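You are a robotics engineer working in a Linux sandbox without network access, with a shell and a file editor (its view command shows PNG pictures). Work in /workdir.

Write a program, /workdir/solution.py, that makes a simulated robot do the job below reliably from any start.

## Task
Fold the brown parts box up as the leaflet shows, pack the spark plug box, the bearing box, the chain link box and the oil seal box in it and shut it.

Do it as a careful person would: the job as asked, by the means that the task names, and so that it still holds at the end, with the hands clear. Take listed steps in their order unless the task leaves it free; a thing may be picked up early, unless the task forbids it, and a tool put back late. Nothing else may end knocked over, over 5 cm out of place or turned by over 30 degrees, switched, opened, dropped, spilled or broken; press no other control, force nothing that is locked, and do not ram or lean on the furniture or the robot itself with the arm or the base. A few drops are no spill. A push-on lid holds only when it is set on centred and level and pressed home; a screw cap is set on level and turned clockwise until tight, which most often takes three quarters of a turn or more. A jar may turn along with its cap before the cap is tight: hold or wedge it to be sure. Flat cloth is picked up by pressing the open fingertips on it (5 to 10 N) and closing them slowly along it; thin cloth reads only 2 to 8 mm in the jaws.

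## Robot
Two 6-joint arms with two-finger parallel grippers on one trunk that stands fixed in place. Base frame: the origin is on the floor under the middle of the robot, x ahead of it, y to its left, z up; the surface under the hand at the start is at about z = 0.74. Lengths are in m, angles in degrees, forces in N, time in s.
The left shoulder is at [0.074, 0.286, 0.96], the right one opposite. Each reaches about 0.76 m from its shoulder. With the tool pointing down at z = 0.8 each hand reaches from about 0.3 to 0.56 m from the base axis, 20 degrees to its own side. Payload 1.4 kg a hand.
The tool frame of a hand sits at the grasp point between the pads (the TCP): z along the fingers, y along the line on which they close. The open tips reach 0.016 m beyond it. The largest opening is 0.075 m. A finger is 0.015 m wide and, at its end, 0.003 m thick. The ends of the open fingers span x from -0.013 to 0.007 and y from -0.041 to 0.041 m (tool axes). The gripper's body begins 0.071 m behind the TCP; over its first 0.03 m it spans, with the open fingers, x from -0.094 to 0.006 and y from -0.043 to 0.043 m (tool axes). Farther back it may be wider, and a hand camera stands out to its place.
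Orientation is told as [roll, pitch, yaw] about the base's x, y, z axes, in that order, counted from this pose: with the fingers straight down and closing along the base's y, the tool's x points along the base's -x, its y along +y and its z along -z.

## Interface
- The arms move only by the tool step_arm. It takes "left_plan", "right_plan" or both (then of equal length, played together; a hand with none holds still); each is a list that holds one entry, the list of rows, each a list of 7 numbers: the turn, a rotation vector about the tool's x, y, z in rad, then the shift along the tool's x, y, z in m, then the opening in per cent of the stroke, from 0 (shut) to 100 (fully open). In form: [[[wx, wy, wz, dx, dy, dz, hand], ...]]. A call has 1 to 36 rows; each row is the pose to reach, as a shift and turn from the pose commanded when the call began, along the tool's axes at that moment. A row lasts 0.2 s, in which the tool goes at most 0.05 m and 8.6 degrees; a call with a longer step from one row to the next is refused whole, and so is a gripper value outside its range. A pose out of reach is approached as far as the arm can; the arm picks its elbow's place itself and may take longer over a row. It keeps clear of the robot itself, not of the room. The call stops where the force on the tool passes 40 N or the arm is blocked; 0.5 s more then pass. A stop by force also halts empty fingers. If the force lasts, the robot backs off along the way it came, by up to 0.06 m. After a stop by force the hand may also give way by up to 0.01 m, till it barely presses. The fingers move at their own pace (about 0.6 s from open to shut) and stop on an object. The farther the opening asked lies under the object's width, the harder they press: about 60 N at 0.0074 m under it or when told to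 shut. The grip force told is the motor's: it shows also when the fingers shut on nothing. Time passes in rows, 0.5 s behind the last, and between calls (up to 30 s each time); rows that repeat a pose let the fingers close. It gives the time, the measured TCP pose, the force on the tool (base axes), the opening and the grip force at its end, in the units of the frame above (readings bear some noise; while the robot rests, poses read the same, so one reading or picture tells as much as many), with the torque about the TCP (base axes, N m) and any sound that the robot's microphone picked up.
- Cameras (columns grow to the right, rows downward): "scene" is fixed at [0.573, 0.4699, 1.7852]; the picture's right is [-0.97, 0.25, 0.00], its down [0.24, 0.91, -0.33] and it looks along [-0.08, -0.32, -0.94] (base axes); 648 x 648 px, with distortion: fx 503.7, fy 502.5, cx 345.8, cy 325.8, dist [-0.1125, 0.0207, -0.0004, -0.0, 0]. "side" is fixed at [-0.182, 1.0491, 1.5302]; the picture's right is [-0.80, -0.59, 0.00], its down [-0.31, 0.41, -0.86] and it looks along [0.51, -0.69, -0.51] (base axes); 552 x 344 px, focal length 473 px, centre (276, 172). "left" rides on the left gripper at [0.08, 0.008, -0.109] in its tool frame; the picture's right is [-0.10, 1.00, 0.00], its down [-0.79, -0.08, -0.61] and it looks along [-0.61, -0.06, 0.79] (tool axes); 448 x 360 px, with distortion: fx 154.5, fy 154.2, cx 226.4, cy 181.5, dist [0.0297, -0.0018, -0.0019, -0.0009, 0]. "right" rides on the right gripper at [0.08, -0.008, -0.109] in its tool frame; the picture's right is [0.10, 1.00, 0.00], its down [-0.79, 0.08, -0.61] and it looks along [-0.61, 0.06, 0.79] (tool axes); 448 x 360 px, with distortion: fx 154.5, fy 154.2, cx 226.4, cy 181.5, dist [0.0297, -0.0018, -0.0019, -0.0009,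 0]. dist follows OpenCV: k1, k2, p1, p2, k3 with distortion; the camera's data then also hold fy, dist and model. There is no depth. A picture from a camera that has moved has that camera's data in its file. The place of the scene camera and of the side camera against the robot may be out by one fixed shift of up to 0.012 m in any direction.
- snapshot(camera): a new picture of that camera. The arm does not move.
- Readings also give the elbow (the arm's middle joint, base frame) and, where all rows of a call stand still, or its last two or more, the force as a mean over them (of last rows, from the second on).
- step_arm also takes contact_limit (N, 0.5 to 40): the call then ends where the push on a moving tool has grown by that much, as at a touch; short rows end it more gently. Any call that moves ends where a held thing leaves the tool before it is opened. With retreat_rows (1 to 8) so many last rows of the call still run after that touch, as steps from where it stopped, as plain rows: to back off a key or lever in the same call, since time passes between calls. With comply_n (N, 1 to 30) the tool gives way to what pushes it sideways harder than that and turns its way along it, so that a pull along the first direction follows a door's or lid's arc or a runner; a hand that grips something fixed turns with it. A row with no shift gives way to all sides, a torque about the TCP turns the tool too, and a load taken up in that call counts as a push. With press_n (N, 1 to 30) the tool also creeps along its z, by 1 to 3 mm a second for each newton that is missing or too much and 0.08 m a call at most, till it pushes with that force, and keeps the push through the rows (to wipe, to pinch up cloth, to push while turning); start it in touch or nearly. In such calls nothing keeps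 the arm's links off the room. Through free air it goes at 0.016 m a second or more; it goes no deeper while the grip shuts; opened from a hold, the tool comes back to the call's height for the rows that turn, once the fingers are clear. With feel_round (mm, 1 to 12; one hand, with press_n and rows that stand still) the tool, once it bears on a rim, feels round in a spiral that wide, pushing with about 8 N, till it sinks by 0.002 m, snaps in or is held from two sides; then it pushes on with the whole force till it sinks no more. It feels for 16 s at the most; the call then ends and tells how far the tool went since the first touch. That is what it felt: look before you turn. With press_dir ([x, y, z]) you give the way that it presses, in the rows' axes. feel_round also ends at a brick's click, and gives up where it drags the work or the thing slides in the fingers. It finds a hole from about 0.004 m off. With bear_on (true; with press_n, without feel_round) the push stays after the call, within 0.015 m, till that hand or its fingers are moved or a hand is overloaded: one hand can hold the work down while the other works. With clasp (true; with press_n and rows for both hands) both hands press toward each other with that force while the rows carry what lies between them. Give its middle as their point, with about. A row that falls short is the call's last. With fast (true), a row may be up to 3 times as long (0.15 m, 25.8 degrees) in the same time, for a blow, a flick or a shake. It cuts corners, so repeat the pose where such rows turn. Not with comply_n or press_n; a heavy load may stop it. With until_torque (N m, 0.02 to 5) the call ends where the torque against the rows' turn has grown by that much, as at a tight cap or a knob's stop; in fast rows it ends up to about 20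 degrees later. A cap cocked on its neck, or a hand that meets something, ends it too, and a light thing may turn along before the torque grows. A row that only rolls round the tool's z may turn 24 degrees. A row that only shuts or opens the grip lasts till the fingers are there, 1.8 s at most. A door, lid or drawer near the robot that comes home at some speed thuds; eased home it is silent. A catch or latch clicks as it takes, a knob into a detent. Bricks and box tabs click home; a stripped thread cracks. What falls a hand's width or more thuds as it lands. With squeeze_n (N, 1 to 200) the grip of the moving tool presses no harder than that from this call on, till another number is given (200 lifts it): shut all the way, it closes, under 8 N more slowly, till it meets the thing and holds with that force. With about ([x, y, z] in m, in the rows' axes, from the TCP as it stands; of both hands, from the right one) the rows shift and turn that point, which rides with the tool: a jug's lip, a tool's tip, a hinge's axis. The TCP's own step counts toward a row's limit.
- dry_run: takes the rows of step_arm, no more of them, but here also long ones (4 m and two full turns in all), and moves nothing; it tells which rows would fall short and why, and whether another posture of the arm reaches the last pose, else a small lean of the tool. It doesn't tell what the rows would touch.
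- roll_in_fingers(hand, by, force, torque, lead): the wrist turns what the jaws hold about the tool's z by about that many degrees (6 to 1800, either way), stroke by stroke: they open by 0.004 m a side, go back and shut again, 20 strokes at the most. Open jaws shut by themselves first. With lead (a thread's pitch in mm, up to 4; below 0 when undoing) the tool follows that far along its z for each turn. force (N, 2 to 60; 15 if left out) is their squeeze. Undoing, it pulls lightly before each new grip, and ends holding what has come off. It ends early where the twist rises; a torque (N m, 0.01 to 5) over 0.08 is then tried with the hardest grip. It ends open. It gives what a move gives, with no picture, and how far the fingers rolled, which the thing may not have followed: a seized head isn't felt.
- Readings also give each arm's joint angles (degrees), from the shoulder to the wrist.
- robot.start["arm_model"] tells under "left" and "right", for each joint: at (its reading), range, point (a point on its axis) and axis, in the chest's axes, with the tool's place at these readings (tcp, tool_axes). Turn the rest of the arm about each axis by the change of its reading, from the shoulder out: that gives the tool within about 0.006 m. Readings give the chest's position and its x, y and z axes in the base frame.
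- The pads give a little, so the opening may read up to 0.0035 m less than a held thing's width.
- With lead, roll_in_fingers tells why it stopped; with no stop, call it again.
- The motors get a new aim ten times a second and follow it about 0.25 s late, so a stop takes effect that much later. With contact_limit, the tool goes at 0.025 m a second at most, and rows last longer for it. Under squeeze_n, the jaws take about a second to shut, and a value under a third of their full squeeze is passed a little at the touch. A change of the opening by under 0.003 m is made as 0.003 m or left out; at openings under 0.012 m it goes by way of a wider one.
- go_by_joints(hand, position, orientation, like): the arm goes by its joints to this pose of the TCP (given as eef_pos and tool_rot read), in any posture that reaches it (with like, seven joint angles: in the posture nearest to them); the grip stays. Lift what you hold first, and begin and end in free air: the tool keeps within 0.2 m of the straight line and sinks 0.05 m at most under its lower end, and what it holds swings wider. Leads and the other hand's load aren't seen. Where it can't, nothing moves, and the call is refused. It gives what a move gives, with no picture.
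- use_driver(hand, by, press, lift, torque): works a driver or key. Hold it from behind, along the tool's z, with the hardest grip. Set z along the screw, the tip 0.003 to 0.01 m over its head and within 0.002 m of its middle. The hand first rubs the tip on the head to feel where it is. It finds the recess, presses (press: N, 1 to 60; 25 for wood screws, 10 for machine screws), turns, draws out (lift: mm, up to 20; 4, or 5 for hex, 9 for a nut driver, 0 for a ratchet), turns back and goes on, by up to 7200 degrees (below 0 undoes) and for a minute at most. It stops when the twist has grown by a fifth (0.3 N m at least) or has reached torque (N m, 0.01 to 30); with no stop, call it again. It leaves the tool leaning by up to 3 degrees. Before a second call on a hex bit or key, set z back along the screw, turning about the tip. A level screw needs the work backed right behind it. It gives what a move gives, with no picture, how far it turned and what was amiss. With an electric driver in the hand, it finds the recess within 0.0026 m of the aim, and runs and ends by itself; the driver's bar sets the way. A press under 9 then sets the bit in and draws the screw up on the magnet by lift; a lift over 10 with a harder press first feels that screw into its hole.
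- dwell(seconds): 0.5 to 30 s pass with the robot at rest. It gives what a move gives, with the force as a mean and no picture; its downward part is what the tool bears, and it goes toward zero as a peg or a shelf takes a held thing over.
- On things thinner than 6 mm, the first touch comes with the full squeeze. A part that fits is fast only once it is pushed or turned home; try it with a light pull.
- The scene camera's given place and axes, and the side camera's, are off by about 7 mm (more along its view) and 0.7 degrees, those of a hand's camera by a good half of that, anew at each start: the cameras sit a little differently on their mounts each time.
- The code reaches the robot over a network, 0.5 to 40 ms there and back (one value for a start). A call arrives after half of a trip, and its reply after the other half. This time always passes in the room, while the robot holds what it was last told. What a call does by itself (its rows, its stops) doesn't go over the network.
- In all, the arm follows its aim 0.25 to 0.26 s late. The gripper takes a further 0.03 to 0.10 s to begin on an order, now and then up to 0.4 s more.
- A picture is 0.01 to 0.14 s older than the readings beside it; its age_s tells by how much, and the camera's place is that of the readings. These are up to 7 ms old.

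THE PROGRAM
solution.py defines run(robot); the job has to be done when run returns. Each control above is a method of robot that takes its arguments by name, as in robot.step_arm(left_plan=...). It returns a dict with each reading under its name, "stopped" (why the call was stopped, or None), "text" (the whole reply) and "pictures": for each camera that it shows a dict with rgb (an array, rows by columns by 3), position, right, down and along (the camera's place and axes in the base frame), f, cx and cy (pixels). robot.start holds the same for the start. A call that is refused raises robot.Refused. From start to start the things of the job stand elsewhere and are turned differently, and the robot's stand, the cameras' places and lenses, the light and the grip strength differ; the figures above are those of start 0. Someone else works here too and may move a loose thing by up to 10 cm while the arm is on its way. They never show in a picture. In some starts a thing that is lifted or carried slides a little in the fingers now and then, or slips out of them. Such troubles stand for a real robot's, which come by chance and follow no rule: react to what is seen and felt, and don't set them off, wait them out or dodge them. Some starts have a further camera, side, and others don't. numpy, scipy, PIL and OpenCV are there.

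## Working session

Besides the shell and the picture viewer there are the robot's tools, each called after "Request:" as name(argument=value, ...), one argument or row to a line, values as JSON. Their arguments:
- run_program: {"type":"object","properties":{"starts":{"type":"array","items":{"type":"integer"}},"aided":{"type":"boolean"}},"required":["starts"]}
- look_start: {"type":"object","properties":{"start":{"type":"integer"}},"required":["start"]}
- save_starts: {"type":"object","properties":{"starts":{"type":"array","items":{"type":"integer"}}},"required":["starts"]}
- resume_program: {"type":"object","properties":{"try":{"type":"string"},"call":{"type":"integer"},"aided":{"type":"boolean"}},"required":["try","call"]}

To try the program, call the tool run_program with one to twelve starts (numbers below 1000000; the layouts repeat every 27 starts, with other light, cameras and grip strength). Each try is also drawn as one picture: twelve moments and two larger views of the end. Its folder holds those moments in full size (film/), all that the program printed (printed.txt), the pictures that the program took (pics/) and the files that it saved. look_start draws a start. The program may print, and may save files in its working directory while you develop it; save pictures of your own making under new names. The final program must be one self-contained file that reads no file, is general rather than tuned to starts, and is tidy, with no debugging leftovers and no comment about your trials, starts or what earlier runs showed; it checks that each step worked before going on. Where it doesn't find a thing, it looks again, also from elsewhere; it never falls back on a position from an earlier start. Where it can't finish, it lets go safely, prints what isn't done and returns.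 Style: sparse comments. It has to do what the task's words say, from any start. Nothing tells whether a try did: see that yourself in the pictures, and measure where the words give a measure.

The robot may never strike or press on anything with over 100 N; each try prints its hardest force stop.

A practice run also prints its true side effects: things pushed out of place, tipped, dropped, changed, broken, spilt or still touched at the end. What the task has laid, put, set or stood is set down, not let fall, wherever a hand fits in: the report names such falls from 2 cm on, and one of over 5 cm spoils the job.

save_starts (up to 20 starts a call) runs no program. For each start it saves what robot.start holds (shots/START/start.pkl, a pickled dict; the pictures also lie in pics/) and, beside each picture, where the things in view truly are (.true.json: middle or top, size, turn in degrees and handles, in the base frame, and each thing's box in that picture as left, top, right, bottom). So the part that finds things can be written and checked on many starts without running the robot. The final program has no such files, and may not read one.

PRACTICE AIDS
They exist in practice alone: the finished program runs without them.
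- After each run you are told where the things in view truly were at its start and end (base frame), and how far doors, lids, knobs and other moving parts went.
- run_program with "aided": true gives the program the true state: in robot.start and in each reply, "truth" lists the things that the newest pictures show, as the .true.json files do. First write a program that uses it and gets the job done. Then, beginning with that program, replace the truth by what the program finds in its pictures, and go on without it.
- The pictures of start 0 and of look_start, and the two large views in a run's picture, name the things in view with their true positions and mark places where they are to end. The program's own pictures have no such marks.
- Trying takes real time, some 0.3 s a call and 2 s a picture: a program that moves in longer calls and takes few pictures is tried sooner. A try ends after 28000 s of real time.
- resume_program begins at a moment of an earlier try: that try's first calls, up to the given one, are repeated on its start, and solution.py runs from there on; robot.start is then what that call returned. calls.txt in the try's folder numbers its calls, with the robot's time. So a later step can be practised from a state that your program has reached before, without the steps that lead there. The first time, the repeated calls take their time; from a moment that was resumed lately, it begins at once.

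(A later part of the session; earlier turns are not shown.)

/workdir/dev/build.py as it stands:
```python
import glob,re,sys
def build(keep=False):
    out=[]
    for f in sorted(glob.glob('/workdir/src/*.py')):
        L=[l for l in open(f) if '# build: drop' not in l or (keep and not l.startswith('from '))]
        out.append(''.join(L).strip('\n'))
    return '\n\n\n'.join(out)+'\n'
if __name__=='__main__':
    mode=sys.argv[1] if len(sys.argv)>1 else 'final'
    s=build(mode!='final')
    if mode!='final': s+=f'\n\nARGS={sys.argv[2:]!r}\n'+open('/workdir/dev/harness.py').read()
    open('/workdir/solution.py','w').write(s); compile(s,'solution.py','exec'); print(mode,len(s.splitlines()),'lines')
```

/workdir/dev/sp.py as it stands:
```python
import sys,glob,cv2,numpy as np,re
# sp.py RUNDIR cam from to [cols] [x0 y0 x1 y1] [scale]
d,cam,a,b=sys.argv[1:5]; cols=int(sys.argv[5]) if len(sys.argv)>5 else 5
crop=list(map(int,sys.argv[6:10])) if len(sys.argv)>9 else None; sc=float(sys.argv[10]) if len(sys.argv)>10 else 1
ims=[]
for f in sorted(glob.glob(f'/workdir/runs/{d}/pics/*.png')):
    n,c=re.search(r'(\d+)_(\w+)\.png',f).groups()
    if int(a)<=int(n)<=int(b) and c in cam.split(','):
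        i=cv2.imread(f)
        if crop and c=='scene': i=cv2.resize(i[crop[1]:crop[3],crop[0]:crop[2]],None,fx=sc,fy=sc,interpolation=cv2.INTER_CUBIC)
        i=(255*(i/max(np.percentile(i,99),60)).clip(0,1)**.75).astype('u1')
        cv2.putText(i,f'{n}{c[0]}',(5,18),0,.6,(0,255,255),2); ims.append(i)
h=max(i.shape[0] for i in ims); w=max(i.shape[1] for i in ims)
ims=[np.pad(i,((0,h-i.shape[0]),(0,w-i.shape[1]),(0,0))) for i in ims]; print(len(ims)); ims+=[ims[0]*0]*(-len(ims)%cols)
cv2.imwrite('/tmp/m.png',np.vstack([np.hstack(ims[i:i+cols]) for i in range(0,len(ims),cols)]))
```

```bash
cd /workdir && cut -c1-330 runs/115_start164/log.txt; python dev/sp.py 115_start164 right 0 999 4
```

```text
 379 inspect box(360,106,-93) err(1,1,-0.1) back=36/37 Lbe=88/90 Rbe=88/90 m 75
 385 inspect box(360,106,-93) err(1,1,-0.0) back=36/37 Lbe=88/90 Rbe=88/90 m 75 42 59 [ 1 -1  0] [1 3 1]
385 t=603 cpu=3 PACK THE OIL SEAL BOX
   lay flat 387 [ 527. -144.  749.] [17. 54. 50.]
   found oil seal box [ 499. -127.  749.] [50. 54. 17.] true [ 498. -123.  749.]
   # 395 ["stopped in row 5 (right hand): the force on the tool changed by as much as was asked; the commanded pose now lies on the row's line, as far along as the tool got"] [array([ 1., -1.,  0.]), array([-7., -2.,  2.])]
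!! pack the oil seal box: the arm stopped: stopped in row 5 (right hand): the force on the tool changed by as much as was asked; the commanded pose now lies on the row's line, as far along as the tool got
 403 inspect box(360,106,-93) err(1,1,-0.0) back=36/37 Lbe=88/90 Rbe=88/90 m 76
 409 inspect box(360,106,-93) err(1,1,-0.0) back=36/37 Lbe=88/90 Rbe=89/90 m 76 42 59 [-1 -1  1] [1 3 1]
409 t=643 cpu=8 PACK THE OIL SEAL BOX
   found oil seal box [ 499. -126.  749.] [50. 54. 17.] true [ 498. -123.  749.]
 418 stay box(360,105,-93) err(2,1,0.2) back=36/37 Lbe=88/90 Rbe=90/90 m 55 38 [4 4 1]
   item oil seal box [ 41. -20.   3.] -89 true [ 53. -18.   4.] -90
422 t=665 cpu=10 FOLD THE LEFT WING
8
```

View /tmp/m.png

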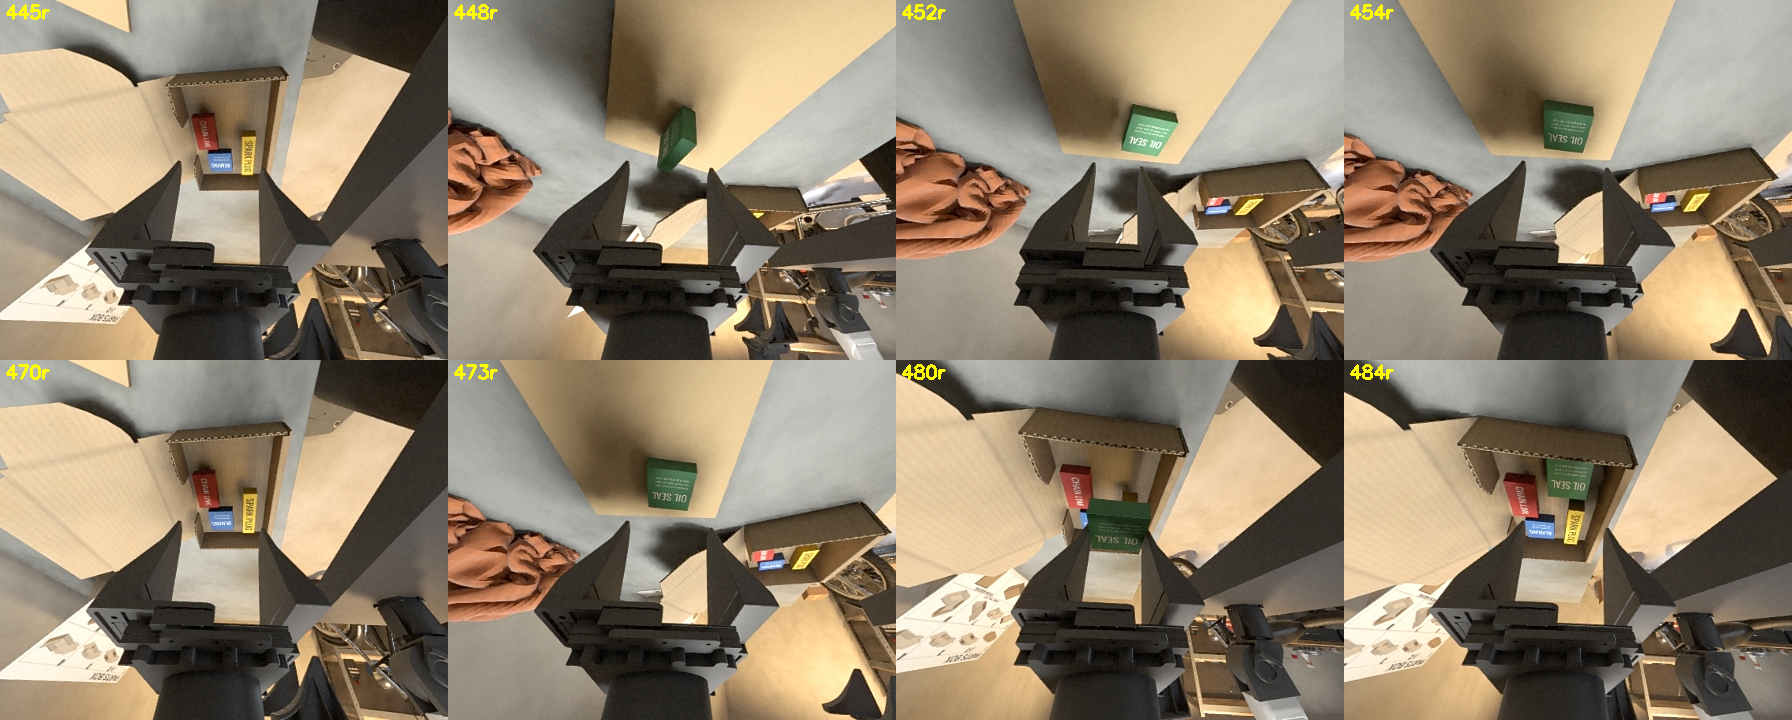

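```bash
cd /workdir && python dev/build.py && cp solution.py dev/final_116.py && (python -m pyflakes solution.py 2>&1 | head); grep -n "open(\|pickle\|truth\|/workdir\|ARGS\|\.note(\|spoil\|begin(" solution.py; grep -n "#" solution.py
```

```text
final 1924 lines
python3.13: No module named pyflakes
414:                # Card that slides out of the jaws stops both arms, and they take up their ways again.
1141:# The left hand leads, because the board with the small boxes is in the right one's way.
1208:                # The raised lid must not hang over the small boxes.
1397:        # A finger that meets no edge has slid over a flat side, or under one that was lifted before.
1494:        # With the sides upright, the ears lie level under the front wall's top.
1686:        # In leaving, the outer finger leans the wing inward again, or it would land on the side wall.
1744:            # A lid that has been bent before would curl up if it were pushed near its end.
```

Request:
run_program(
  starts=[169,170,173,174,175,176,177,178,179,180,181,182],
)

```text
start 169: the program ran to its end; ended at 812 s after 466 calls; force stops 0; side effects: none; picture: runs/116_start169/film.png
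truly, at the start (base frame, m): brown parts box middle [0.458, 0.233, 0.741], turned -99.0 degrees; spark plug box middle [0.491, -0.19, 0.76], turned 76.0 degrees; brown parts box inside top [0.46, 0.233, 0.743], turned -99.0 degrees; bearing box middle [0.511, -0.108, 0.758], turned 76.0 degrees; chain link box middle [0.378, -0.162, 0.758], turned 76.0 degrees; oil seal box middle [0.399, -0.08, 0.757], turned 76.0 degrees; order board middle [0.445, -0.133, 0.744], turned 76.0 degrees; brown parts box right front ear middle [0.343, 0.127, 0.741], turned to -0.0 degrees (shut 90.0, open 0.0); brown parts box wall top middle [0.333, 0.252, 0.741], turned to -0.0 degrees (shut 90.0, open 0.0); brown parts box inner wall middle [0.305, 0.256, 0.741], turned to -0.0 degrees (shut 90.0, open 0.0); brown parts box right side middle [0.44, 0.112, 0.741], turned to 0.0 degrees (shut 90.0, open 0.0); brown parts box front wall middle [0.362, 0.248, 0.741], turned to -0.0 degrees (shut 90.0, open 0.0); brown parts box right back ear middle [0.535, 0.098, 0.741], turned to 0.0 degrees (shut 90.0, open 0.0); brown parts box left front ear middle [0.38, 0.368, 0.741], turned to -0.0 degrees (shut 90.0, open 0.0); brown parts box back wall middle [0.554, 0.219, 0.741], turned to -0.0 degrees (shut 90.0, open 0.0); brown parts box left side middle [0.476, 0.354, 0.741], turned to 0.0 degrees (shut 90.0, open 0.0)
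truly, at the end (base frame, m): brown parts box middle [0.337, 0.11, 0.741], turned -86.0 degrees; spark plug box middle [0.304, 0.135, 0.754], turned -176.0 degrees; brown parts box inside top [0.338, 0.11, 0.743], turned -86.0 degrees; bearing box middle [0.353, 0.154, 0.752], turned -176.0 degrees; chain link box middle [0.378, 0.097, 0.752], turned -177.0 degrees; oil seal box middle [0.322, 0.057, 0.751], turned -176.0 degrees; brown parts box left side middle [0.33, 0.206, 0.767], turned to 89.9 degrees (shut 90.0, open 0.0); brown parts box left front ear middle [0.264, 0.172, 0.767], turned to 89.6 degrees (shut 90.0, open 0.0); brown parts box left lid wing middle [0.336, 0.201, 0.77], turned to 93.9 degrees (shut 90.0, open 0.0); brown parts box wall top middle [0.268, 0.105, 0.793], turned to 88.0 degrees (shut 90.0, open 0.0); brown parts box left back ear middle [0.4, 0.182, 0.767], turned to 89.5 degrees (shut 90.0, open 0.0); brown parts box front wall middle [0.265, 0.105, 0.767], turned to 89.4 degrees (shut 90.0, open 0.0); brown parts box inner wall middle [0.272, 0.105, 0.768], turned to 91.2 degrees (shut 90.0, open 0.0); brown parts box lid flap middle [0.277, 0.106, 0.765], turned to 84.6 degrees (shut 90.0, open 0.0); brown parts box lid middle [0.344, 0.11, 0.789], turned to 95.1 degrees (shut 90.0, open 0.0); brown parts box back wall middle [0.409, 0.115, 0.767], turned to 87.7 degrees (shut 90.0, open 0.0)
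truly, parts that move: brown parts box right front ear turns from 90 (shut) to 0 (open) degrees: -0 at the start, -76.2 to 157.8 on the way, 89.6 at the end; brown parts box wall top turns from 90 (shut) to 0 (open) degrees: -0 at the start, -0 to 98.1 on the way, 88 at the end; brown parts box inner wall turns from 90 (shut) to 0 (open) degrees: -0 at the start, -0 to 110.2 on the way, 91.2 at the end; brown parts box right side turns from 90 (shut) to 0 (open) degrees: 0 at the start, 0 to 160.4 on the way, 91.5 at the end; brown parts box front wall turns from 90 (shut) to 0 (open) degrees: -0 at the start, -0 to 90.6 on the way, 89.4 at the end; brown parts box right back ear turns from 90 (shut) to 0 (open) degrees: 0 at the start, -76.2 to 158.1 on the way, 89.5 at the end; brown parts box left front ear turns from 90 (shut) to 0 (open) degrees: -0 at the start, -78.7 to 156 on the way, 89.6 at the end; brown parts box back wall turns from 90 (shut) to 0 (open) degrees: -0 at the start, -1.1 to 90.5 on the way, 87.7 at the end

start 170: the program ran to its end; ended at 898 s after 537 calls; force stops 0; side effects: none; picture: runs/116_start170/film.png
truly, at the start (base frame, m): brown parts box middle [0.42, 0.176, 0.741], turned 23.0 degrees; spark plug box middle [0.422, -0.169, 0.76], turned -141.0 degrees; brown parts box inside top [0.419, 0.178, 0.743], turned 23.0 degrees; bearing box middle [0.356, -0.223, 0.758], turned -141.0 degrees; chain link box middle [0.496, -0.259, 0.758], turned -141.0 degrees; oil seal box middle [0.43, -0.313, 0.757], turned -141.0 degrees; order board middle [0.424, -0.242, 0.744], turned -141.0 degrees; brown parts box left side middle [0.307, 0.128, 0.741], turned to 0.0 degrees (shut 90.0, open 0.0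); brown parts box left front ear middle [0.345, 0.039, 0.741], turned to -0.0 degrees (shut 90.0, open 0.0); brown parts box left back ear middle [0.269, 0.218, 0.741], turned to 0.0 degrees (shut 90.0, open 0.0); brown parts box front wall middle [0.458, 0.087, 0.741], turned to -0.0 degrees (shut 90.0, open 0.0); brown parts box wall top middle [0.469, 0.06, 0.741], turned to -0.0 degrees (shut 90.0, open 0.0); brown parts box back wall middle [0.381, 0.266, 0.741], turned to -0.0 degrees (shut 90.0, open 0.0); brown parts box left lid wing middle [0.242, 0.31, 0.741], turned to 0.0 degrees (shut 90.0, open 0.0); brown parts box inner wall middle [0.48, 0.034, 0.741], turned to 0.0 degrees (shut 90.0, open 0.0); brown parts box lid middle [0.345, 0.35, 0.741], turned to -0.0 degrees (shut 90.0, open 0.0)
truly, at the end (base frame, m): brown parts box middle [0.354, 0.037, 0.741], turned -81.0 degrees; spark plug box middle [0.32, 0.071, 0.754], turned 8.0 degrees; brown parts box inside top [0.355, 0.037, 0.743], turned -81.0 degrees; bearing box middle [0.369, 0.092, 0.752], turned 8.0 degrees; chain link box middle [0.395, 0.033, 0.752], turned 7.0 degrees; oil seal box middle [0.342, -0.011, 0.751], turned 8.0 degrees; brown parts box left side middle [0.339, 0.132, 0.767], turned to 90.6 degrees (shut 90.0, open 0.0); order board middle [0.424, -0.242, 0.744], turned -141.0 degrees; brown parts box left lid wing middle [0.345, 0.127, 0.77], turned to 94.5 degrees (shut 90.0, open 0.0); brown parts box left front ear middle [0.276, 0.092, 0.767], turned to 89.6 degrees (shut 90.0, open 0.0); brown parts box left back ear middle [0.411, 0.114, 0.767], turned to 89.5 degrees (shut 90.0, open 0.0); brown parts box wall top middle [0.286, 0.026, 0.793], turned to 88.9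 degrees (shut 90.0, open 0.0); brown parts box right front ear middle [0.296, -0.039, 0.766], turned to 89.6 degrees (shut 90.0, open 0.0); brown parts box lid middle [0.36, 0.038, 0.789], turned to 95.1 degrees (shut 90.0, open 0.0); brown parts box right side middle [0.368, -0.058, 0.767], turned to 91.5 degrees (shut 90.0, open 0.0); brown parts box inner wall middle [0.29, 0.027, 0.768], turned to 90.3 degrees (shut 90.0, open 0.0)
truly, parts that move: brown parts box left side turns from 90 (shut) to 0 (open) degrees: 0 at the start, 0 to 161.7 on the way, 90.6 at the end; brown parts box left front ear turns from 90 (shut) to 0 (open) degrees: -0 at the start, -78.9 to 159.2 on the way, 89.6 at the end; brown parts box left back ear turns from 90 (shut) to 0 (open) degrees: 0 at the start, -78.9 to 161.1 on the way, 89.5 at the end; brown parts box front wall turns from 90 (shut) to 0 (open) degrees: -0 at the start, -0 to 90.6 on the way, 89.4 at the end; brown parts box wall top turns from 90 (shut) to 0 (open) degrees: -0 at the start, -0 to 98.1 on the way, 88.9 at the end; brown parts box back wall turns from 90 (shut) to 0 (open) degrees: -0 at the start, -1.1 to 90.5 on the way, 87.7 at the end; brown parts box left lid wing turns from 90 (shut) to 0 (open) degrees: 0 at the start, 0 to 172 on the way, 94.5 at the end; brown parts box inner wall turns from 90 (shut) to 0 (open) degrees: 0 at the start, 0 to 109.7 on the way, 90.3 at the end

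start 173: the program ran to its end; ended at 818 s after 496 calls; force stops 0; side effects: none; picture: runs/116_start173/film.png
truly, at the start (base frame, m): brown parts box middle [0.404, 0.118, 0.741], turned -10.0 degrees; spark plug box middle [0.36, -0.341, 0.76], turned -11.0 degrees; brown parts box inside top [0.404, 0.12, 0.743], turned -10.0 degrees; bearing box middle [0.444, -0.357, 0.758], turned -11.0 degrees; chain link box middle [0.381, -0.227, 0.758], turned -11.0 degrees; oil seal box middle [0.465, -0.243, 0.757], turned -11.0 degrees; brown parts box left front ear middle [0.266, 0.043, 0.741], turned to -0.0 degrees (shut 90.0, open 0.0); order board middle [0.415, -0.292, 0.744], turned -11.0 degrees; brown parts box wall top middle [0.381, -0.006, 0.741], turned to -0.0 degrees (shut 90.0, open 0.0); brown parts box front wall middle [0.387, 0.022, 0.741], turned to -0.0 degrees (shut 90.0, open 0.0); brown parts box inner wall middle [0.377, -0.034, 0.741], turned to -0.0 degrees (shut 90.0, open 0.0); brown parts box left side middle [0.283, 0.139, 0.741], turned to 0.0 degrees (shut 90.0, open 0.0); brown parts box left back ear middle [0.301, 0.235, 0.741], turned to 0.0 degrees (shut 90.0, open 0.0); brown parts box right front ear middle [0.507, 0.001, 0.741], turned to -0.0 degrees (shut 90.0, open 0.0); brown parts box back wall middle [0.421, 0.214, 0.741], turned to -0.0 degrees (shut 90.0, open 0.0); brown parts box right side middle [0.524, 0.096, 0.741], turned to 0.0 degrees (shut 90.0, open 0.0)
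truly, at the end (base frame, m): brown parts box middle [0.387, 0.021, 0.741], turned -86.0 degrees; brown parts box inside top [0.389, 0.021, 0.743], turned -86.0 degrees; bearing box middle [0.404, 0.074, 0.752], turned 94.0 degrees; chain link box middle [0.427, 0.009, 0.752], turned 2.0 degrees; oil seal box middle [0.372, -0.03, 0.751], turned 2.0 degrees; order board middle [0.415, -0.292, 0.744], turned -11.0 degrees; brown parts box left side middle [0.38, 0.117, 0.767], turned to 90.1 degrees (shut 90.0, open 0.0); brown parts box left lid wing middle [0.386, 0.111, 0.77], turned to 94.6 degrees (shut 90.0, open 0.0); brown parts box left front ear middle [0.314, 0.083, 0.767], turned to 89.6 degrees (shut 90.0, open 0.0); brown parts box right front ear middle [0.324, -0.051, 0.766], turned to 89.6 degrees (shut 90.0, open 0.0); brown parts box right side middle [0.394, -0.075, 0.767], turned to 91.4 degrees (shut 90.0, open 0.0); brown parts box right lid wing middle [0.398, -0.069, 0.77], turned to 94.3 degrees (shut 90.0, open 0.0); brown parts box wall top middle [0.319, 0.016, 0.792], turned to 90.7 degrees (shut 90.0, open 0.0); brown parts box left back ear middle [0.451, 0.093, 0.767], turned to 89.5 degrees (shut 90.0, open 0.0); brown parts box front wall middle [0.315, 0.016, 0.767], turned to 89.4 degrees (shut 90.0, open 0.0); brown parts box inner wall middle [0.323, 0.016, 0.767], turned to 88.5 degrees (shut 90.0, open 0.0)
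truly, parts that move: brown parts box left front ear turns from 90 (shut) to 0 (open) degrees: -0 at the start, -77.9 to 158.7 on the way, 89.6 at the end; brown parts box wall top turns from 90 (shut) to 0 (open) degrees: -0 at the start, -0 to 97.9 on the way, 90.7 at the end; brown parts box front wall turns from 90 (shut) to 0 (open) degrees: -0 at the start, -0 to 90.5 on the way, 89.4 at the end; brown parts box inner wall turns from 90 (shut) to 0 (open) degrees: -0 at the start, -0 to 110.1 on the way, 88.5 at the end; brown parts box left side turns from 90 (shut) to 0 (open) degrees: 0 at the start, 0 to 160.9 on the way, 90.1 at the end; brown parts box left back ear turns from 90 (shut) to 0 (open) degrees: 0 at the start, -77.9 to 158.1 on the way, 89.5 at the end; brown parts box right front ear turns from 90 (shut) to 0 (open) degrees: -0 at the start, -77 to 156.9 on the way, 89.6 at the end; brown parts box back wall turns from 90 (shut) to 0 (open) degrees: -0 at the start, -1.1 to 90.5 on the way, 87.7 at the end

start 174: the program ran to its end; ended at 770 s after 468 calls; force stops 0; side effects: none; picture: runs/116_start174/film.png
truly, at the start (base frame, m): brown parts box middle [0.408, 0.23, 0.741], turned -157.0 degrees; spark plug box middle [0.458, -0.211, 0.76], turned 156.0 degrees; brown parts box inside top [0.408, 0.229, 0.743], turned -157.0 degrees; bearing box middle [0.38, -0.176, 0.758], turned 156.0 degrees; chain link box middle [0.411, -0.317, 0.758], turned 156.0 degrees; oil seal box middle [0.333, -0.282, 0.757], turned 156.0 degrees; order board middle [0.393, -0.246, 0.744], turned 156.0 degrees; brown parts box right back ear middle [0.333, 0.094, 0.741], turned to 0.0 degrees (shut 90.0, open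 0.0); brown parts box right lid wing middle [0.38, 0.01, 0.741], turned to 0.0 degrees (shut 90.0, open 0.0); brown parts box right side middle [0.295, 0.183, 0.741], turned to 0.0 degrees (shut 90.0, open 0.0); brown parts box back wall middle [0.446, 0.141, 0.741], turned to -0.0 degrees (shut 90.0, open 0.0); brown parts box right front ear middle [0.257, 0.272, 0.741], turned to -0.0 degrees (shut 90.0, open 0.0); brown parts box lid flap middle [0.515, -0.025, 0.741], turned to 0.0 degrees (shut 90.0, open 0.0); brown parts box lid middle [0.481, 0.056, 0.741], turned to 0.0 degrees (shut 90.0, open 0.0); brown parts box front wall middle [0.37, 0.32, 0.741], turned to -0.0 degrees (shut 90.0, open 0.0); brown parts box wall top middle [0.358, 0.346, 0.741], turned to -0.0 degrees (shut 90.0, open 0.0)
truly, at the end (base frame, m): brown parts box middle [0.362, 0.033, 0.741], turned -88.0 degrees; spark plug box middle [0.331, 0.066, 0.754], turned -179.0 degrees; brown parts box inside top [0.364, 0.034, 0.743], turned -88.0 degrees; bearing box middle [0.383, 0.084, 0.752], turned -88.0 degrees; chain link box middle [0.404, 0.024, 0.752], turned -179.0 degrees; oil seal box middle [0.346, -0.013, 0.751], turned -179.0 degrees; order board middle [0.393, -0.246, 0.744], turned 156.0 degrees; brown parts box left side middle [0.358, 0.13, 0.767], turned to 90.1 degrees (shut 90.0, open 0.0); brown parts box left lid wing middle [0.363, 0.125, 0.77], turned to 93.2 degrees (shut 90.0, open 0.0); brown parts box left front ear middle [0.291, 0.098, 0.767], turned to 89.6 degrees (shut 90.0, open 0.0); brown parts box wall top middle [0.294, 0.031, 0.793], turned to 88.1 degrees (shut 90.0, open 0.0); brown parts box left back ear middle [0.427, 0.104, 0.767],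 turned to 89.5 degrees (shut 90.0, open 0.0); brown parts box front wall middle [0.29, 0.03, 0.767], turned to 89.4 degrees (shut 90.0, open 0.0); brown parts box inner wall middle [0.297, 0.031, 0.768], turned to 91.1 degrees (shut 90.0, open 0.0); brown parts box right side middle [0.366, -0.062, 0.767], turned to 91.5 degrees (shut 90.0, open 0.0); brown parts box lid flap middle [0.302, 0.031, 0.765], turned to 84.6 degrees (shut 90.0, open 0.0)
truly, parts that move: brown parts box right back ear turns from 90 (shut) to 0 (open) degrees: 0 at the start, -78 to 156.1 on the way, 90 at the end; brown parts box right lid wing turns from 90 (shut) to 0 (open) degrees: 0 at the start, -0.1 to 172 on the way, 92.5 at the end; brown parts box right side turns from 90 (shut) to 0 (open) degrees: 0 at the start, 0 to 160.9 on the way, 91.5 at the end; brown parts box back wall turns from 90 (shut) to 0 (open) degrees: -0 at the start, -1.1 to 90.5 on the way, 87.7 at the end; brown parts box right front ear turns from 90 (shut) to 0 (open) degrees: -0 at the start, -78.1 to 157.9 on the way, 89.6 at the end; brown parts box lid flap turns from 90 (shut) to 0 (open) degrees: 0 at the start, 0 to 120.9 on the way, 84.6 at the end; brown parts box lid turns from 90 (shut) to 0 (open) degrees: 0 at the start, -3.6 to 95.1 on the way, 95.1 at the end; brown parts box front wall turns from 90 (shut) to 0 (open) degrees: -0 at the start, -0 to 90.6 on the way, 89.4 at the end

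start 175: the program ran to its end; ended at 895 s after 552 calls; force stops 0; side effects: none; picture: runs/116_start175/film.png
truly, at the start (base frame, m): brown parts box middle [0.463, 0.1, 0.741], turned 17.0 degrees; spark plug box middle [0.582, -0.263, 0.76], turned 128.0 degrees; brown parts box inside top [0.463, 0.102, 0.743], turned 17.0 degrees; bearing box middle [0.529, -0.196, 0.758], turned 128.0 degrees; chain link box middle [0.491, -0.335, 0.758], turned 128.0 degrees; oil seal box middle [0.438, -0.268, 0.757], turned 128.0 degrees; brown parts box left side middle [0.347, 0.065, 0.741], turned to 0.0 degrees (shut 90.0, open 0.0); brown parts box left back ear middle [0.318, 0.157, 0.741], turned to 0.0 degrees (shut 90.0, open 0.0); brown parts box left front ear middle [0.375, -0.029, 0.741], turned to -0.0 degrees (shut 90.0, open 0.0); brown parts box left lid wing middle [0.301, 0.252, 0.741], turned to 0.0 degrees (shut 90.0, open 0.0); brown parts box back wall middle [0.435, 0.193, 0.741], turned to -0.0 degrees (shut 90.0, open 0.0); brown parts box front wall middle [0.492, 0.007, 0.741], turned to -0.0 degrees (shut 90.0, open 0.0); brown parts box wall top middle [0.5, -0.02, 0.741], turned to -0.0 degrees (shut 90.0, open 0.0); brown parts box inner wall middle [0.509, -0.048, 0.741], turned to -0.0 degrees (shut 90.0, open 0.0); brown parts box lid middle [0.408, 0.281, 0.741], turned to 0.0 degrees (shut 90.0, open 0.0); brown parts box right side middle [0.58, 0.136, 0.741], turned to 0.0 degrees (shut 90.0, open 0.0)
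truly, at the end (base frame, m): brown parts box middle [0.377, -0.013, 0.741], turned -83.0 degrees; spark plug box middle [0.346, 0.012, 0.754], turned -173.0 degrees; brown parts box inside top [0.379, -0.013, 0.743], turned -83.0 degrees; bearing box middle [0.396, 0.037, 0.752], turned -173.0 degrees; brown parts box right front ear middle [0.317, -0.087, 0.766], turned to 89.6 degrees (shut 90.0, open 0.0); brown parts box right side middle [0.388, -0.108, 0.767], turned to 91.5 degrees (shut 90.0, open 0.0); brown parts box right lid wing middle [0.392, -0.103, 0.77], turned to 93.8 degrees (shut 90.0, open 0.0); brown parts box left side middle [0.366, 0.082, 0.767], turned to 90.9 degrees (shut 90.0, open 0.0); order board middle [0.509, -0.264, 0.744], turned 128.0 degrees; brown parts box left lid wing middle [0.372, 0.078, 0.77], turned to 94.2 degrees (shut 90.0, open 0.0); brown parts box left front ear middle [0.301, 0.046, 0.767], turned to 89.6 degrees (shut 90.0, open 0.0); brown parts box wall top middle [0.309, -0.021, 0.792], turned to 92.6 degrees (shut 90.0, open 0.0); brown parts box front wall middle [0.306, -0.021, 0.767], turned to 89.5 degrees (shut 90.0, open 0.0); brown parts box inner wall middle [0.313, -0.02, 0.767], turned to 86.6 degrees (shut 90.0, open 0.0); brown parts box lid flap middle [0.317, -0.02, 0.765], turned to 84.6 degrees (shut 90.0, open 0.0); brown parts box left back ear middle [0.437, 0.062, 0.767], turned to 89.5 degrees (shut 90.0, open 0.0)
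truly, parts that move: brown parts box left side turns from 90 (shut) to 0 (open) degrees: 0 at the start, 0 to 161.5 on the way, 90.9 at the end; brown parts box left back ear turns from 90 (shut) to 0 (open) degrees: 0 at the start, -78.9 to 159 on the way, 89.5 at the end; brown parts box left front ear turns from 90 (shut) to 0 (open) degrees: -0 at the start, -78.9 to 156.2 on the way, 89.6 at the end; brown parts box left lid wing turns from 90 (shut) to 0 (open) degrees: 0 at the start, 0 to 172 on the way, 94.2 at the end; brown parts box back wall turns from 90 (shut) to 0 (open) degrees: -0 at the start, -1.1 to 90.5 on the way, 87.7 at the end; brown parts box front wall turns from 90 (shut) to 0 (open) degrees: -0 at the start, -0 to 90.6 on the way, 89.5 at the end; brown parts box wall top turns from 90 (shut) to 0 (open) degrees: -0 at the start, -0 to 97.9 on the way, 92.6 at the end; brown parts box inner wall turns from 90 (shut) to 0 (open) degrees: -0 at the start, -0 to 110.1 on the way, 86.6 at the end
pack the spark plug box: the spark plug box isn't seen

start 176: the program ran to its end; ended at 775 s after 467 calls; force stops 0; side effects: none; picture: runs/116_start176/film.png
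truly, at the start (base frame, m): brown parts box middle [0.437, 0.197, 0.741], turned -14.0 degrees; spark plug box middle [0.353, -0.316, 0.76], turned -36.0 degrees; brown parts box inside top [0.438, 0.199, 0.743], turned -14.0 degrees; bearing box middle [0.421, -0.366, 0.758], turned -36.0 degrees; chain link box middle [0.421, -0.222, 0.758], turned -36.0 degrees; oil seal box middle [0.49, -0.273, 0.757], turned -36.0 degrees; brown parts box left front ear middle [0.296, 0.131, 0.741], turned to -0.0 degrees (shut 90.0, open 0.0); brown parts box inner wall middle [0.401, 0.047, 0.741], turned to -0.0 degrees (shut 90.0, open 0.0); brown parts box wall top middle [0.408, 0.074, 0.741], turned to -0.0 degrees (shut 90.0, open 0.0); brown parts box front wall middle [0.414, 0.103, 0.741], turned to -0.0 degrees (shut 90.0, open 0.0); brown parts box left side middle [0.318, 0.226, 0.741], turned to 0.0 degrees (shut 90.0, open 0.0); brown parts box right front ear middle [0.533, 0.074, 0.741], turned to -0.0 degrees (shut 90.0, open 0.0); brown parts box left back ear middle [0.341, 0.32, 0.741], turned to 0.0 degrees (shut 90.0, open 0.0); brown parts box right side middle [0.556, 0.168, 0.741], turned to 0.0 degrees (shut 90.0, open 0.0); brown parts box back wall middle [0.46, 0.292, 0.741], turned to -0.0 degrees (shut 90.0, open 0.0); order board middle [0.423, -0.296, 0.744], turned -36.0 degrees
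truly, at the end (base frame, m): brown parts box middle [0.36, 0.016, 0.741], turned -84.0 degrees; spark plug box middle [0.329, 0.047, 0.754], turned 6.0 degrees; brown parts box inside top [0.361, 0.017, 0.743], turned -84.0 degrees; bearing box middle [0.375, 0.069, 0.752], turned 6.0 degrees; chain link box middle [0.401, 0.008, 0.752], turned 5.0 degrees; oil seal box middle [0.349, -0.033, 0.751], turned 5.0 degrees; order board middle [0.423, -0.296, 0.744], turned -36.0 degrees; brown parts box left side middle [0.349, 0.112, 0.767], turned to 90.4 degrees (shut 90.0, open 0.0); brown parts box left lid wing middle [0.355, 0.107, 0.77], turned to 94.1 degrees (shut 90.0, open 0.0); brown parts box left front ear middle [0.284, 0.075, 0.767], turned to 89.6 degrees (shut 90.0, open 0.0); brown parts box right side middle [0.37, -0.079, 0.767], turned to 91.5 degrees (shut 90.0, open 0.0); brown parts box right lid wing middle [0.375, -0.073, 0.77], turned to 94.2 degrees (shut 90.0, open 0.0); brown parts box left back ear middle [0.42, 0.091, 0.767], turned to 89.5 degrees (shut 90.0, open 0.0); brown parts box wall top middle [0.292, 0.009, 0.792], turned to 91.0 degrees (shut 90.0, open 0.0); brown parts box front wall middle [0.288, 0.009, 0.767], turned to 89.4 degrees (shut 90.0, open 0.0); brown parts box inner wall middle [0.295, 0.009, 0.767], turned to 88.2 degrees (shut 90.0, open 0.0)
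truly, parts that move: brown parts box left front ear turns from 90 (shut) to 0 (open) degrees: -0 at the start, -78.9 to 159.8 on the way, 89.6 at the end; brown parts box inner wall turns from 90 (shut) to 0 (open) degrees: -0 at the start, -0 to 110.2 on the way, 88.2 at the end; brown parts box wall top turns from 90 (shut) to 0 (open) degrees: -0 at the start, -0 to 98.1 on the way, 91 at the end; brown parts box front wall turns from 90 (shut) to 0 (open) degrees: -0 at the start, -0 to 90.6 on the way, 89.4 at the end; brown parts box left side turns from 90 (shut) to 0 (open) degrees: 0 at the start, 0 to 161.3 on the way, 90.4 at the end; brown parts box right front ear turns from 90 (shut) to 0 (open) degrees: -0 at the start, -77.4 to 154.4 on the way, 89.6 at the end; brown parts box left back ear turns from 90 (shut) to 0 (open) degrees: 0 at the start, -78.9 to 159.9 on the way, 89.5 at the end; brown parts box right side turns from 90 (shut) to 0 (open) degrees: 0 at the start, 0 to 160.7 on the way, 91.5 at the end

start 177: the program ran to its end; ended at 820 s after 481 calls; force stops 0; side effects: none; picture: runs/116_start177/film.png
truly, at the start (base frame, m): brown parts box middle [0.366, 0.126, 0.741], turned -62.0 degrees; spark plug box middle [0.52, -0.188, 0.76], turned 140.0 degrees; brown parts box inside top [0.367, 0.126, 0.743], turned -62.0 degrees; bearing box middle [0.455, -0.133, 0.758], turned 140.0 degrees; chain link box middle [0.445, -0.277, 0.758], turned 140.0 degrees; oil seal box middle [0.38, -0.222, 0.757], turned 140.0 degrees; brown parts box wall top middle [0.254, 0.067, 0.741], turned to -0.0 degrees (shut 90.0, open 0.0); brown parts box front wall middle [0.28, 0.08, 0.741], turned to -0.0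 degrees (shut 90.0, open 0.0); brown parts box inner wall middle [0.229, 0.053, 0.741], turned to -0.0 degrees (shut 90.0, open 0.0); brown parts box right front ear middle [0.337, -0.028, 0.741], turned to -0.0 degrees (shut 90.0, open 0.0); brown parts box left front ear middle [0.223, 0.188, 0.741], turned to -0.0 degrees (shut 90.0, open 0.0); brown parts box right side middle [0.423, 0.018, 0.741], turned to 0.0 degrees (shut 90.0, open 0.0); brown parts box left side middle [0.309, 0.234, 0.741], turned to 0.0 degrees (shut 90.0, open 0.0); order board middle [0.448, -0.204, 0.744], turned 140.0 degrees; brown parts box back wall middle [0.452, 0.171, 0.741], turned to -0.0 degrees (shut 90.0, open 0.0); brown parts box right back ear middle [0.508, 0.063, 0.741], turned to 0.0 degrees (shut 90.0, open 0.0)
truly, at the end (base frame, m): brown parts box middle [0.355, 0.059, 0.741], turned -88.0 degrees; spark plug box middle [0.327, 0.093, 0.754], turned -179.0 degrees; brown parts box inside top [0.356, 0.06, 0.743], turned -88.0 degrees; bearing box middle [0.376, 0.109, 0.752], turned -179.0 degrees; chain link box middle [0.398, 0.049, 0.752], turned -179.0 degrees; oil seal box middle [0.34, 0.008, 0.751], turned -179.0 degrees; brown parts box left side middle [0.351, 0.156, 0.767], turned to 89.9 degrees (shut 90.0, open 0.0); brown parts box left front ear middle [0.284, 0.124, 0.767], turned to 89.6 degrees (shut 90.0, open 0.0); brown parts box left lid wing middle [0.356, 0.15, 0.77], turned to 94.1 degrees (shut 90.0, open 0.0); brown parts box wall top middle [0.286, 0.057, 0.792], turned to 94.0 degrees (shut 90.0, open 0.0); order board middle [0.448, -0.203, 0.744], turned 140.0 degrees; brown parts box left back ear middle [0.421, 0.13, 0.767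], turned to 89.5 degrees (shut 90.0, open 0.0); brown parts box front wall middle [0.283, 0.057, 0.767], turned to 89.5 degrees (shut 90.0, open 0.0); brown parts box inner wall middle [0.29, 0.057, 0.767], turned to 85.2 degrees (shut 90.0, open 0.0); brown parts box lid flap middle [0.295, 0.057, 0.765], turned to 84.6 degrees (shut 90.0, open 0.0); brown parts box lid middle [0.362, 0.06, 0.789], turned to 95.1 degrees (shut 90.0, open 0.0)
truly, parts that move: brown parts box wall top turns from 90 (shut) to 0 (open) degrees: -0 at the start, -0 to 98.1 on the way, 94 at the end; brown parts box front wall turns from 90 (shut) to 0 (open) degrees: -0 at the start, -0 to 90.6 on the way, 89.5 at the end; brown parts box inner wall turns from 90 (shut) to 0 (open) degrees: -0 at the start, -0 to 109.4 on the way, 85.2 at the end; brown parts box right front ear turns from 90 (shut) to 0 (open) degrees: -0 at the start, -76.7 to 156.9 on the way, 89.6 at the end; brown parts box left front ear turns from 90 (shut) to 0 (open) degrees: -0 at the start, -78.9 to 157.5 on the way, 89.6 at the end; brown parts box right side turns from 90 (shut) to 0 (open) degrees: 0 at the start, 0 to 160.5 on the way, 91.5 at the end; brown parts box left side turns from 90 (shut) to 0 (open) degrees: 0 at the start, 0 to 161.6 on the way, 89.9 at the end; brown parts box back wall turns from 90 (shut) to 0 (open) degrees: -0 at the start, -1.1 to 90.5 on the way, 87.7 at the end
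pack the oil seal box: the oil seal box isn't in the fingers

start 178: the program ran to its end; ended at 834 s after 489 calls; force stops 0; side effects: none; picture: runs/116_start178/film.png
truly, at the start (base frame, m): brown parts box middle [0.454, 0.242, 0.741], turned -172.0 degrees; spark plug box middle [0.535, -0.229, 0.76], turned -66.0 degrees; brown parts box inside top [0.454, 0.24, 0.743], turned -172.0 degrees; bearing box middle [0.569, -0.307, 0.758], turned -66.0 degrees; chain link box middle [0.641, -0.183, 0.758], turned -66.0 degrees; oil seal box middle [0.675, -0.26, 0.757], turned -66.0 degrees; brown parts box right back ear middle [0.346, 0.13, 0.741], turned to 0.0 degrees (shut 90.0, open 0.0); brown parts box right side middle [0.333, 0.225, 0.741], turned to 0.0 degrees (shut 90.0, open 0.0); brown parts box back wall middle [0.467, 0.146, 0.741], turned to -0.0 degrees (shut 90.0, open 0.0); brown parts box right lid wing middle [0.37, 0.036, 0.741], turned to 0.0 degrees (shut 90.0, open 0.0); brown parts box lid middle [0.48, 0.054, 0.741], turned to 0.0 degrees (shut 90.0, open 0.0); brown parts box right front ear middle [0.32, 0.322, 0.741], turned to -0.0 degrees (shut 90.0, open 0.0); brown parts box front wall middle [0.441, 0.338, 0.741], turned to -0.0 degrees (shut 90.0, open 0.0); brown parts box wall top middle [0.437, 0.367, 0.741], turned to -0.0 degrees (shut 90.0, open 0.0); brown parts box left back ear middle [0.588, 0.163, 0.741], turned to 0.0 degrees (shut 90.0, open 0.0); brown parts box left side middle [0.575, 0.259, 0.741], turned to 0.0 degrees (shut 90.0, open 0.0)
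truly, at the end (base frame, m): brown parts box middle [0.372, 0.028, 0.741], turned -87.0 degrees; spark plug box middle [0.34, 0.056, 0.754], turned 2.0 degrees; brown parts box inside top [0.374, 0.028, 0.743], turned -87.0 degrees; bearing box middle [0.391, 0.074, 0.752], turned 2.0 degrees; oil seal box middle [0.358, -0.03, 0.751], turned 0.0 degrees; brown parts box left side middle [0.366, 0.124, 0.767], turned to 90.0 degrees (shut 90.0, open 0.0); brown parts box left lid wing middle [0.372, 0.118, 0.77], turned to 94.4 degrees (shut 90.0, open 0.0); brown parts box left front ear middle [0.3, 0.09, 0.767], turned to 89.6 degrees (shut 90.0, open 0.0); brown parts box wall top middle [0.304, 0.023, 0.793], turned to 89.5 degrees (shut 90.0, open 0.0); brown parts box left back ear middle [0.437, 0.099, 0.767], turned to 89.5 degrees (shut 90.0, open 0.0); brown parts box right side middle [0.378, -0.068, 0.767], turned to 91.5 degrees (shut 90.0, open 0.0); brown parts box right front ear middle [0.308, -0.043, 0.766], turned to 89.6 degrees (shut 90.0, open 0.0); brown parts box right lid wing middle [0.383, -0.062, 0.77], turned to 94.8 degrees (shut 90.0, open 0.0); brown parts box front wall middle [0.301, 0.023, 0.767], turned to 89.4 degrees (shut 90.0, open 0.0); brown parts box inner wall middle [0.308, 0.024, 0.767], turned to 89.7 degrees (shut 90.0, open 0.0); brown parts box lid flap middle [0.312, 0.024, 0.765], turned to 84.6 degrees (shut 90.0, open 0.0)
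truly, parts that move: brown parts box right back ear turns from 90 (shut) to 0 (open) degrees: 0 at the start, -78.2 to 156 on the way, 89.5 at the end; brown parts box right side turns from 90 (shut) to 0 (open) degrees: 0 at the start, 0 to 161 on the way, 91.5 at the end; brown parts box back wall turns from 90 (shut) to 0 (open) degrees: -0 at the start, -1.2 to 90.5 on the way, 87.7 at the end; brown parts box right lid wing turns from 90 (shut) to 0 (open) degrees: 0 at the start, 0 to 172 on the way, 94.8 at the end; brown parts box lid turns from 90 (shut) to 0 (open) degrees: 0 at the start, -4.7 to 95.1 on the way, 95.1 at the end; brown parts box right front ear turns from 90 (shut) to 0 (open) degrees: -0 at the start, -78.3 to 159 on the way, 89.6 at the end; brown parts box front wall turns from 90 (shut) to 0 (open) degrees: -0 at the start, -0 to 90.6 on the way, 89.4 at the end; brown parts box wall top turns from 90 (shut) to 0 (open) degrees: -0 at the start, -0 to 97.9 on the way, 89.5 at the end
pack the chain link box: the chain link box isn't in the fingers

start 179: the program ran to its end; ended at 185 s after 120 calls; force stops 0; side effects: none; picture: runs/116_start179/film.png
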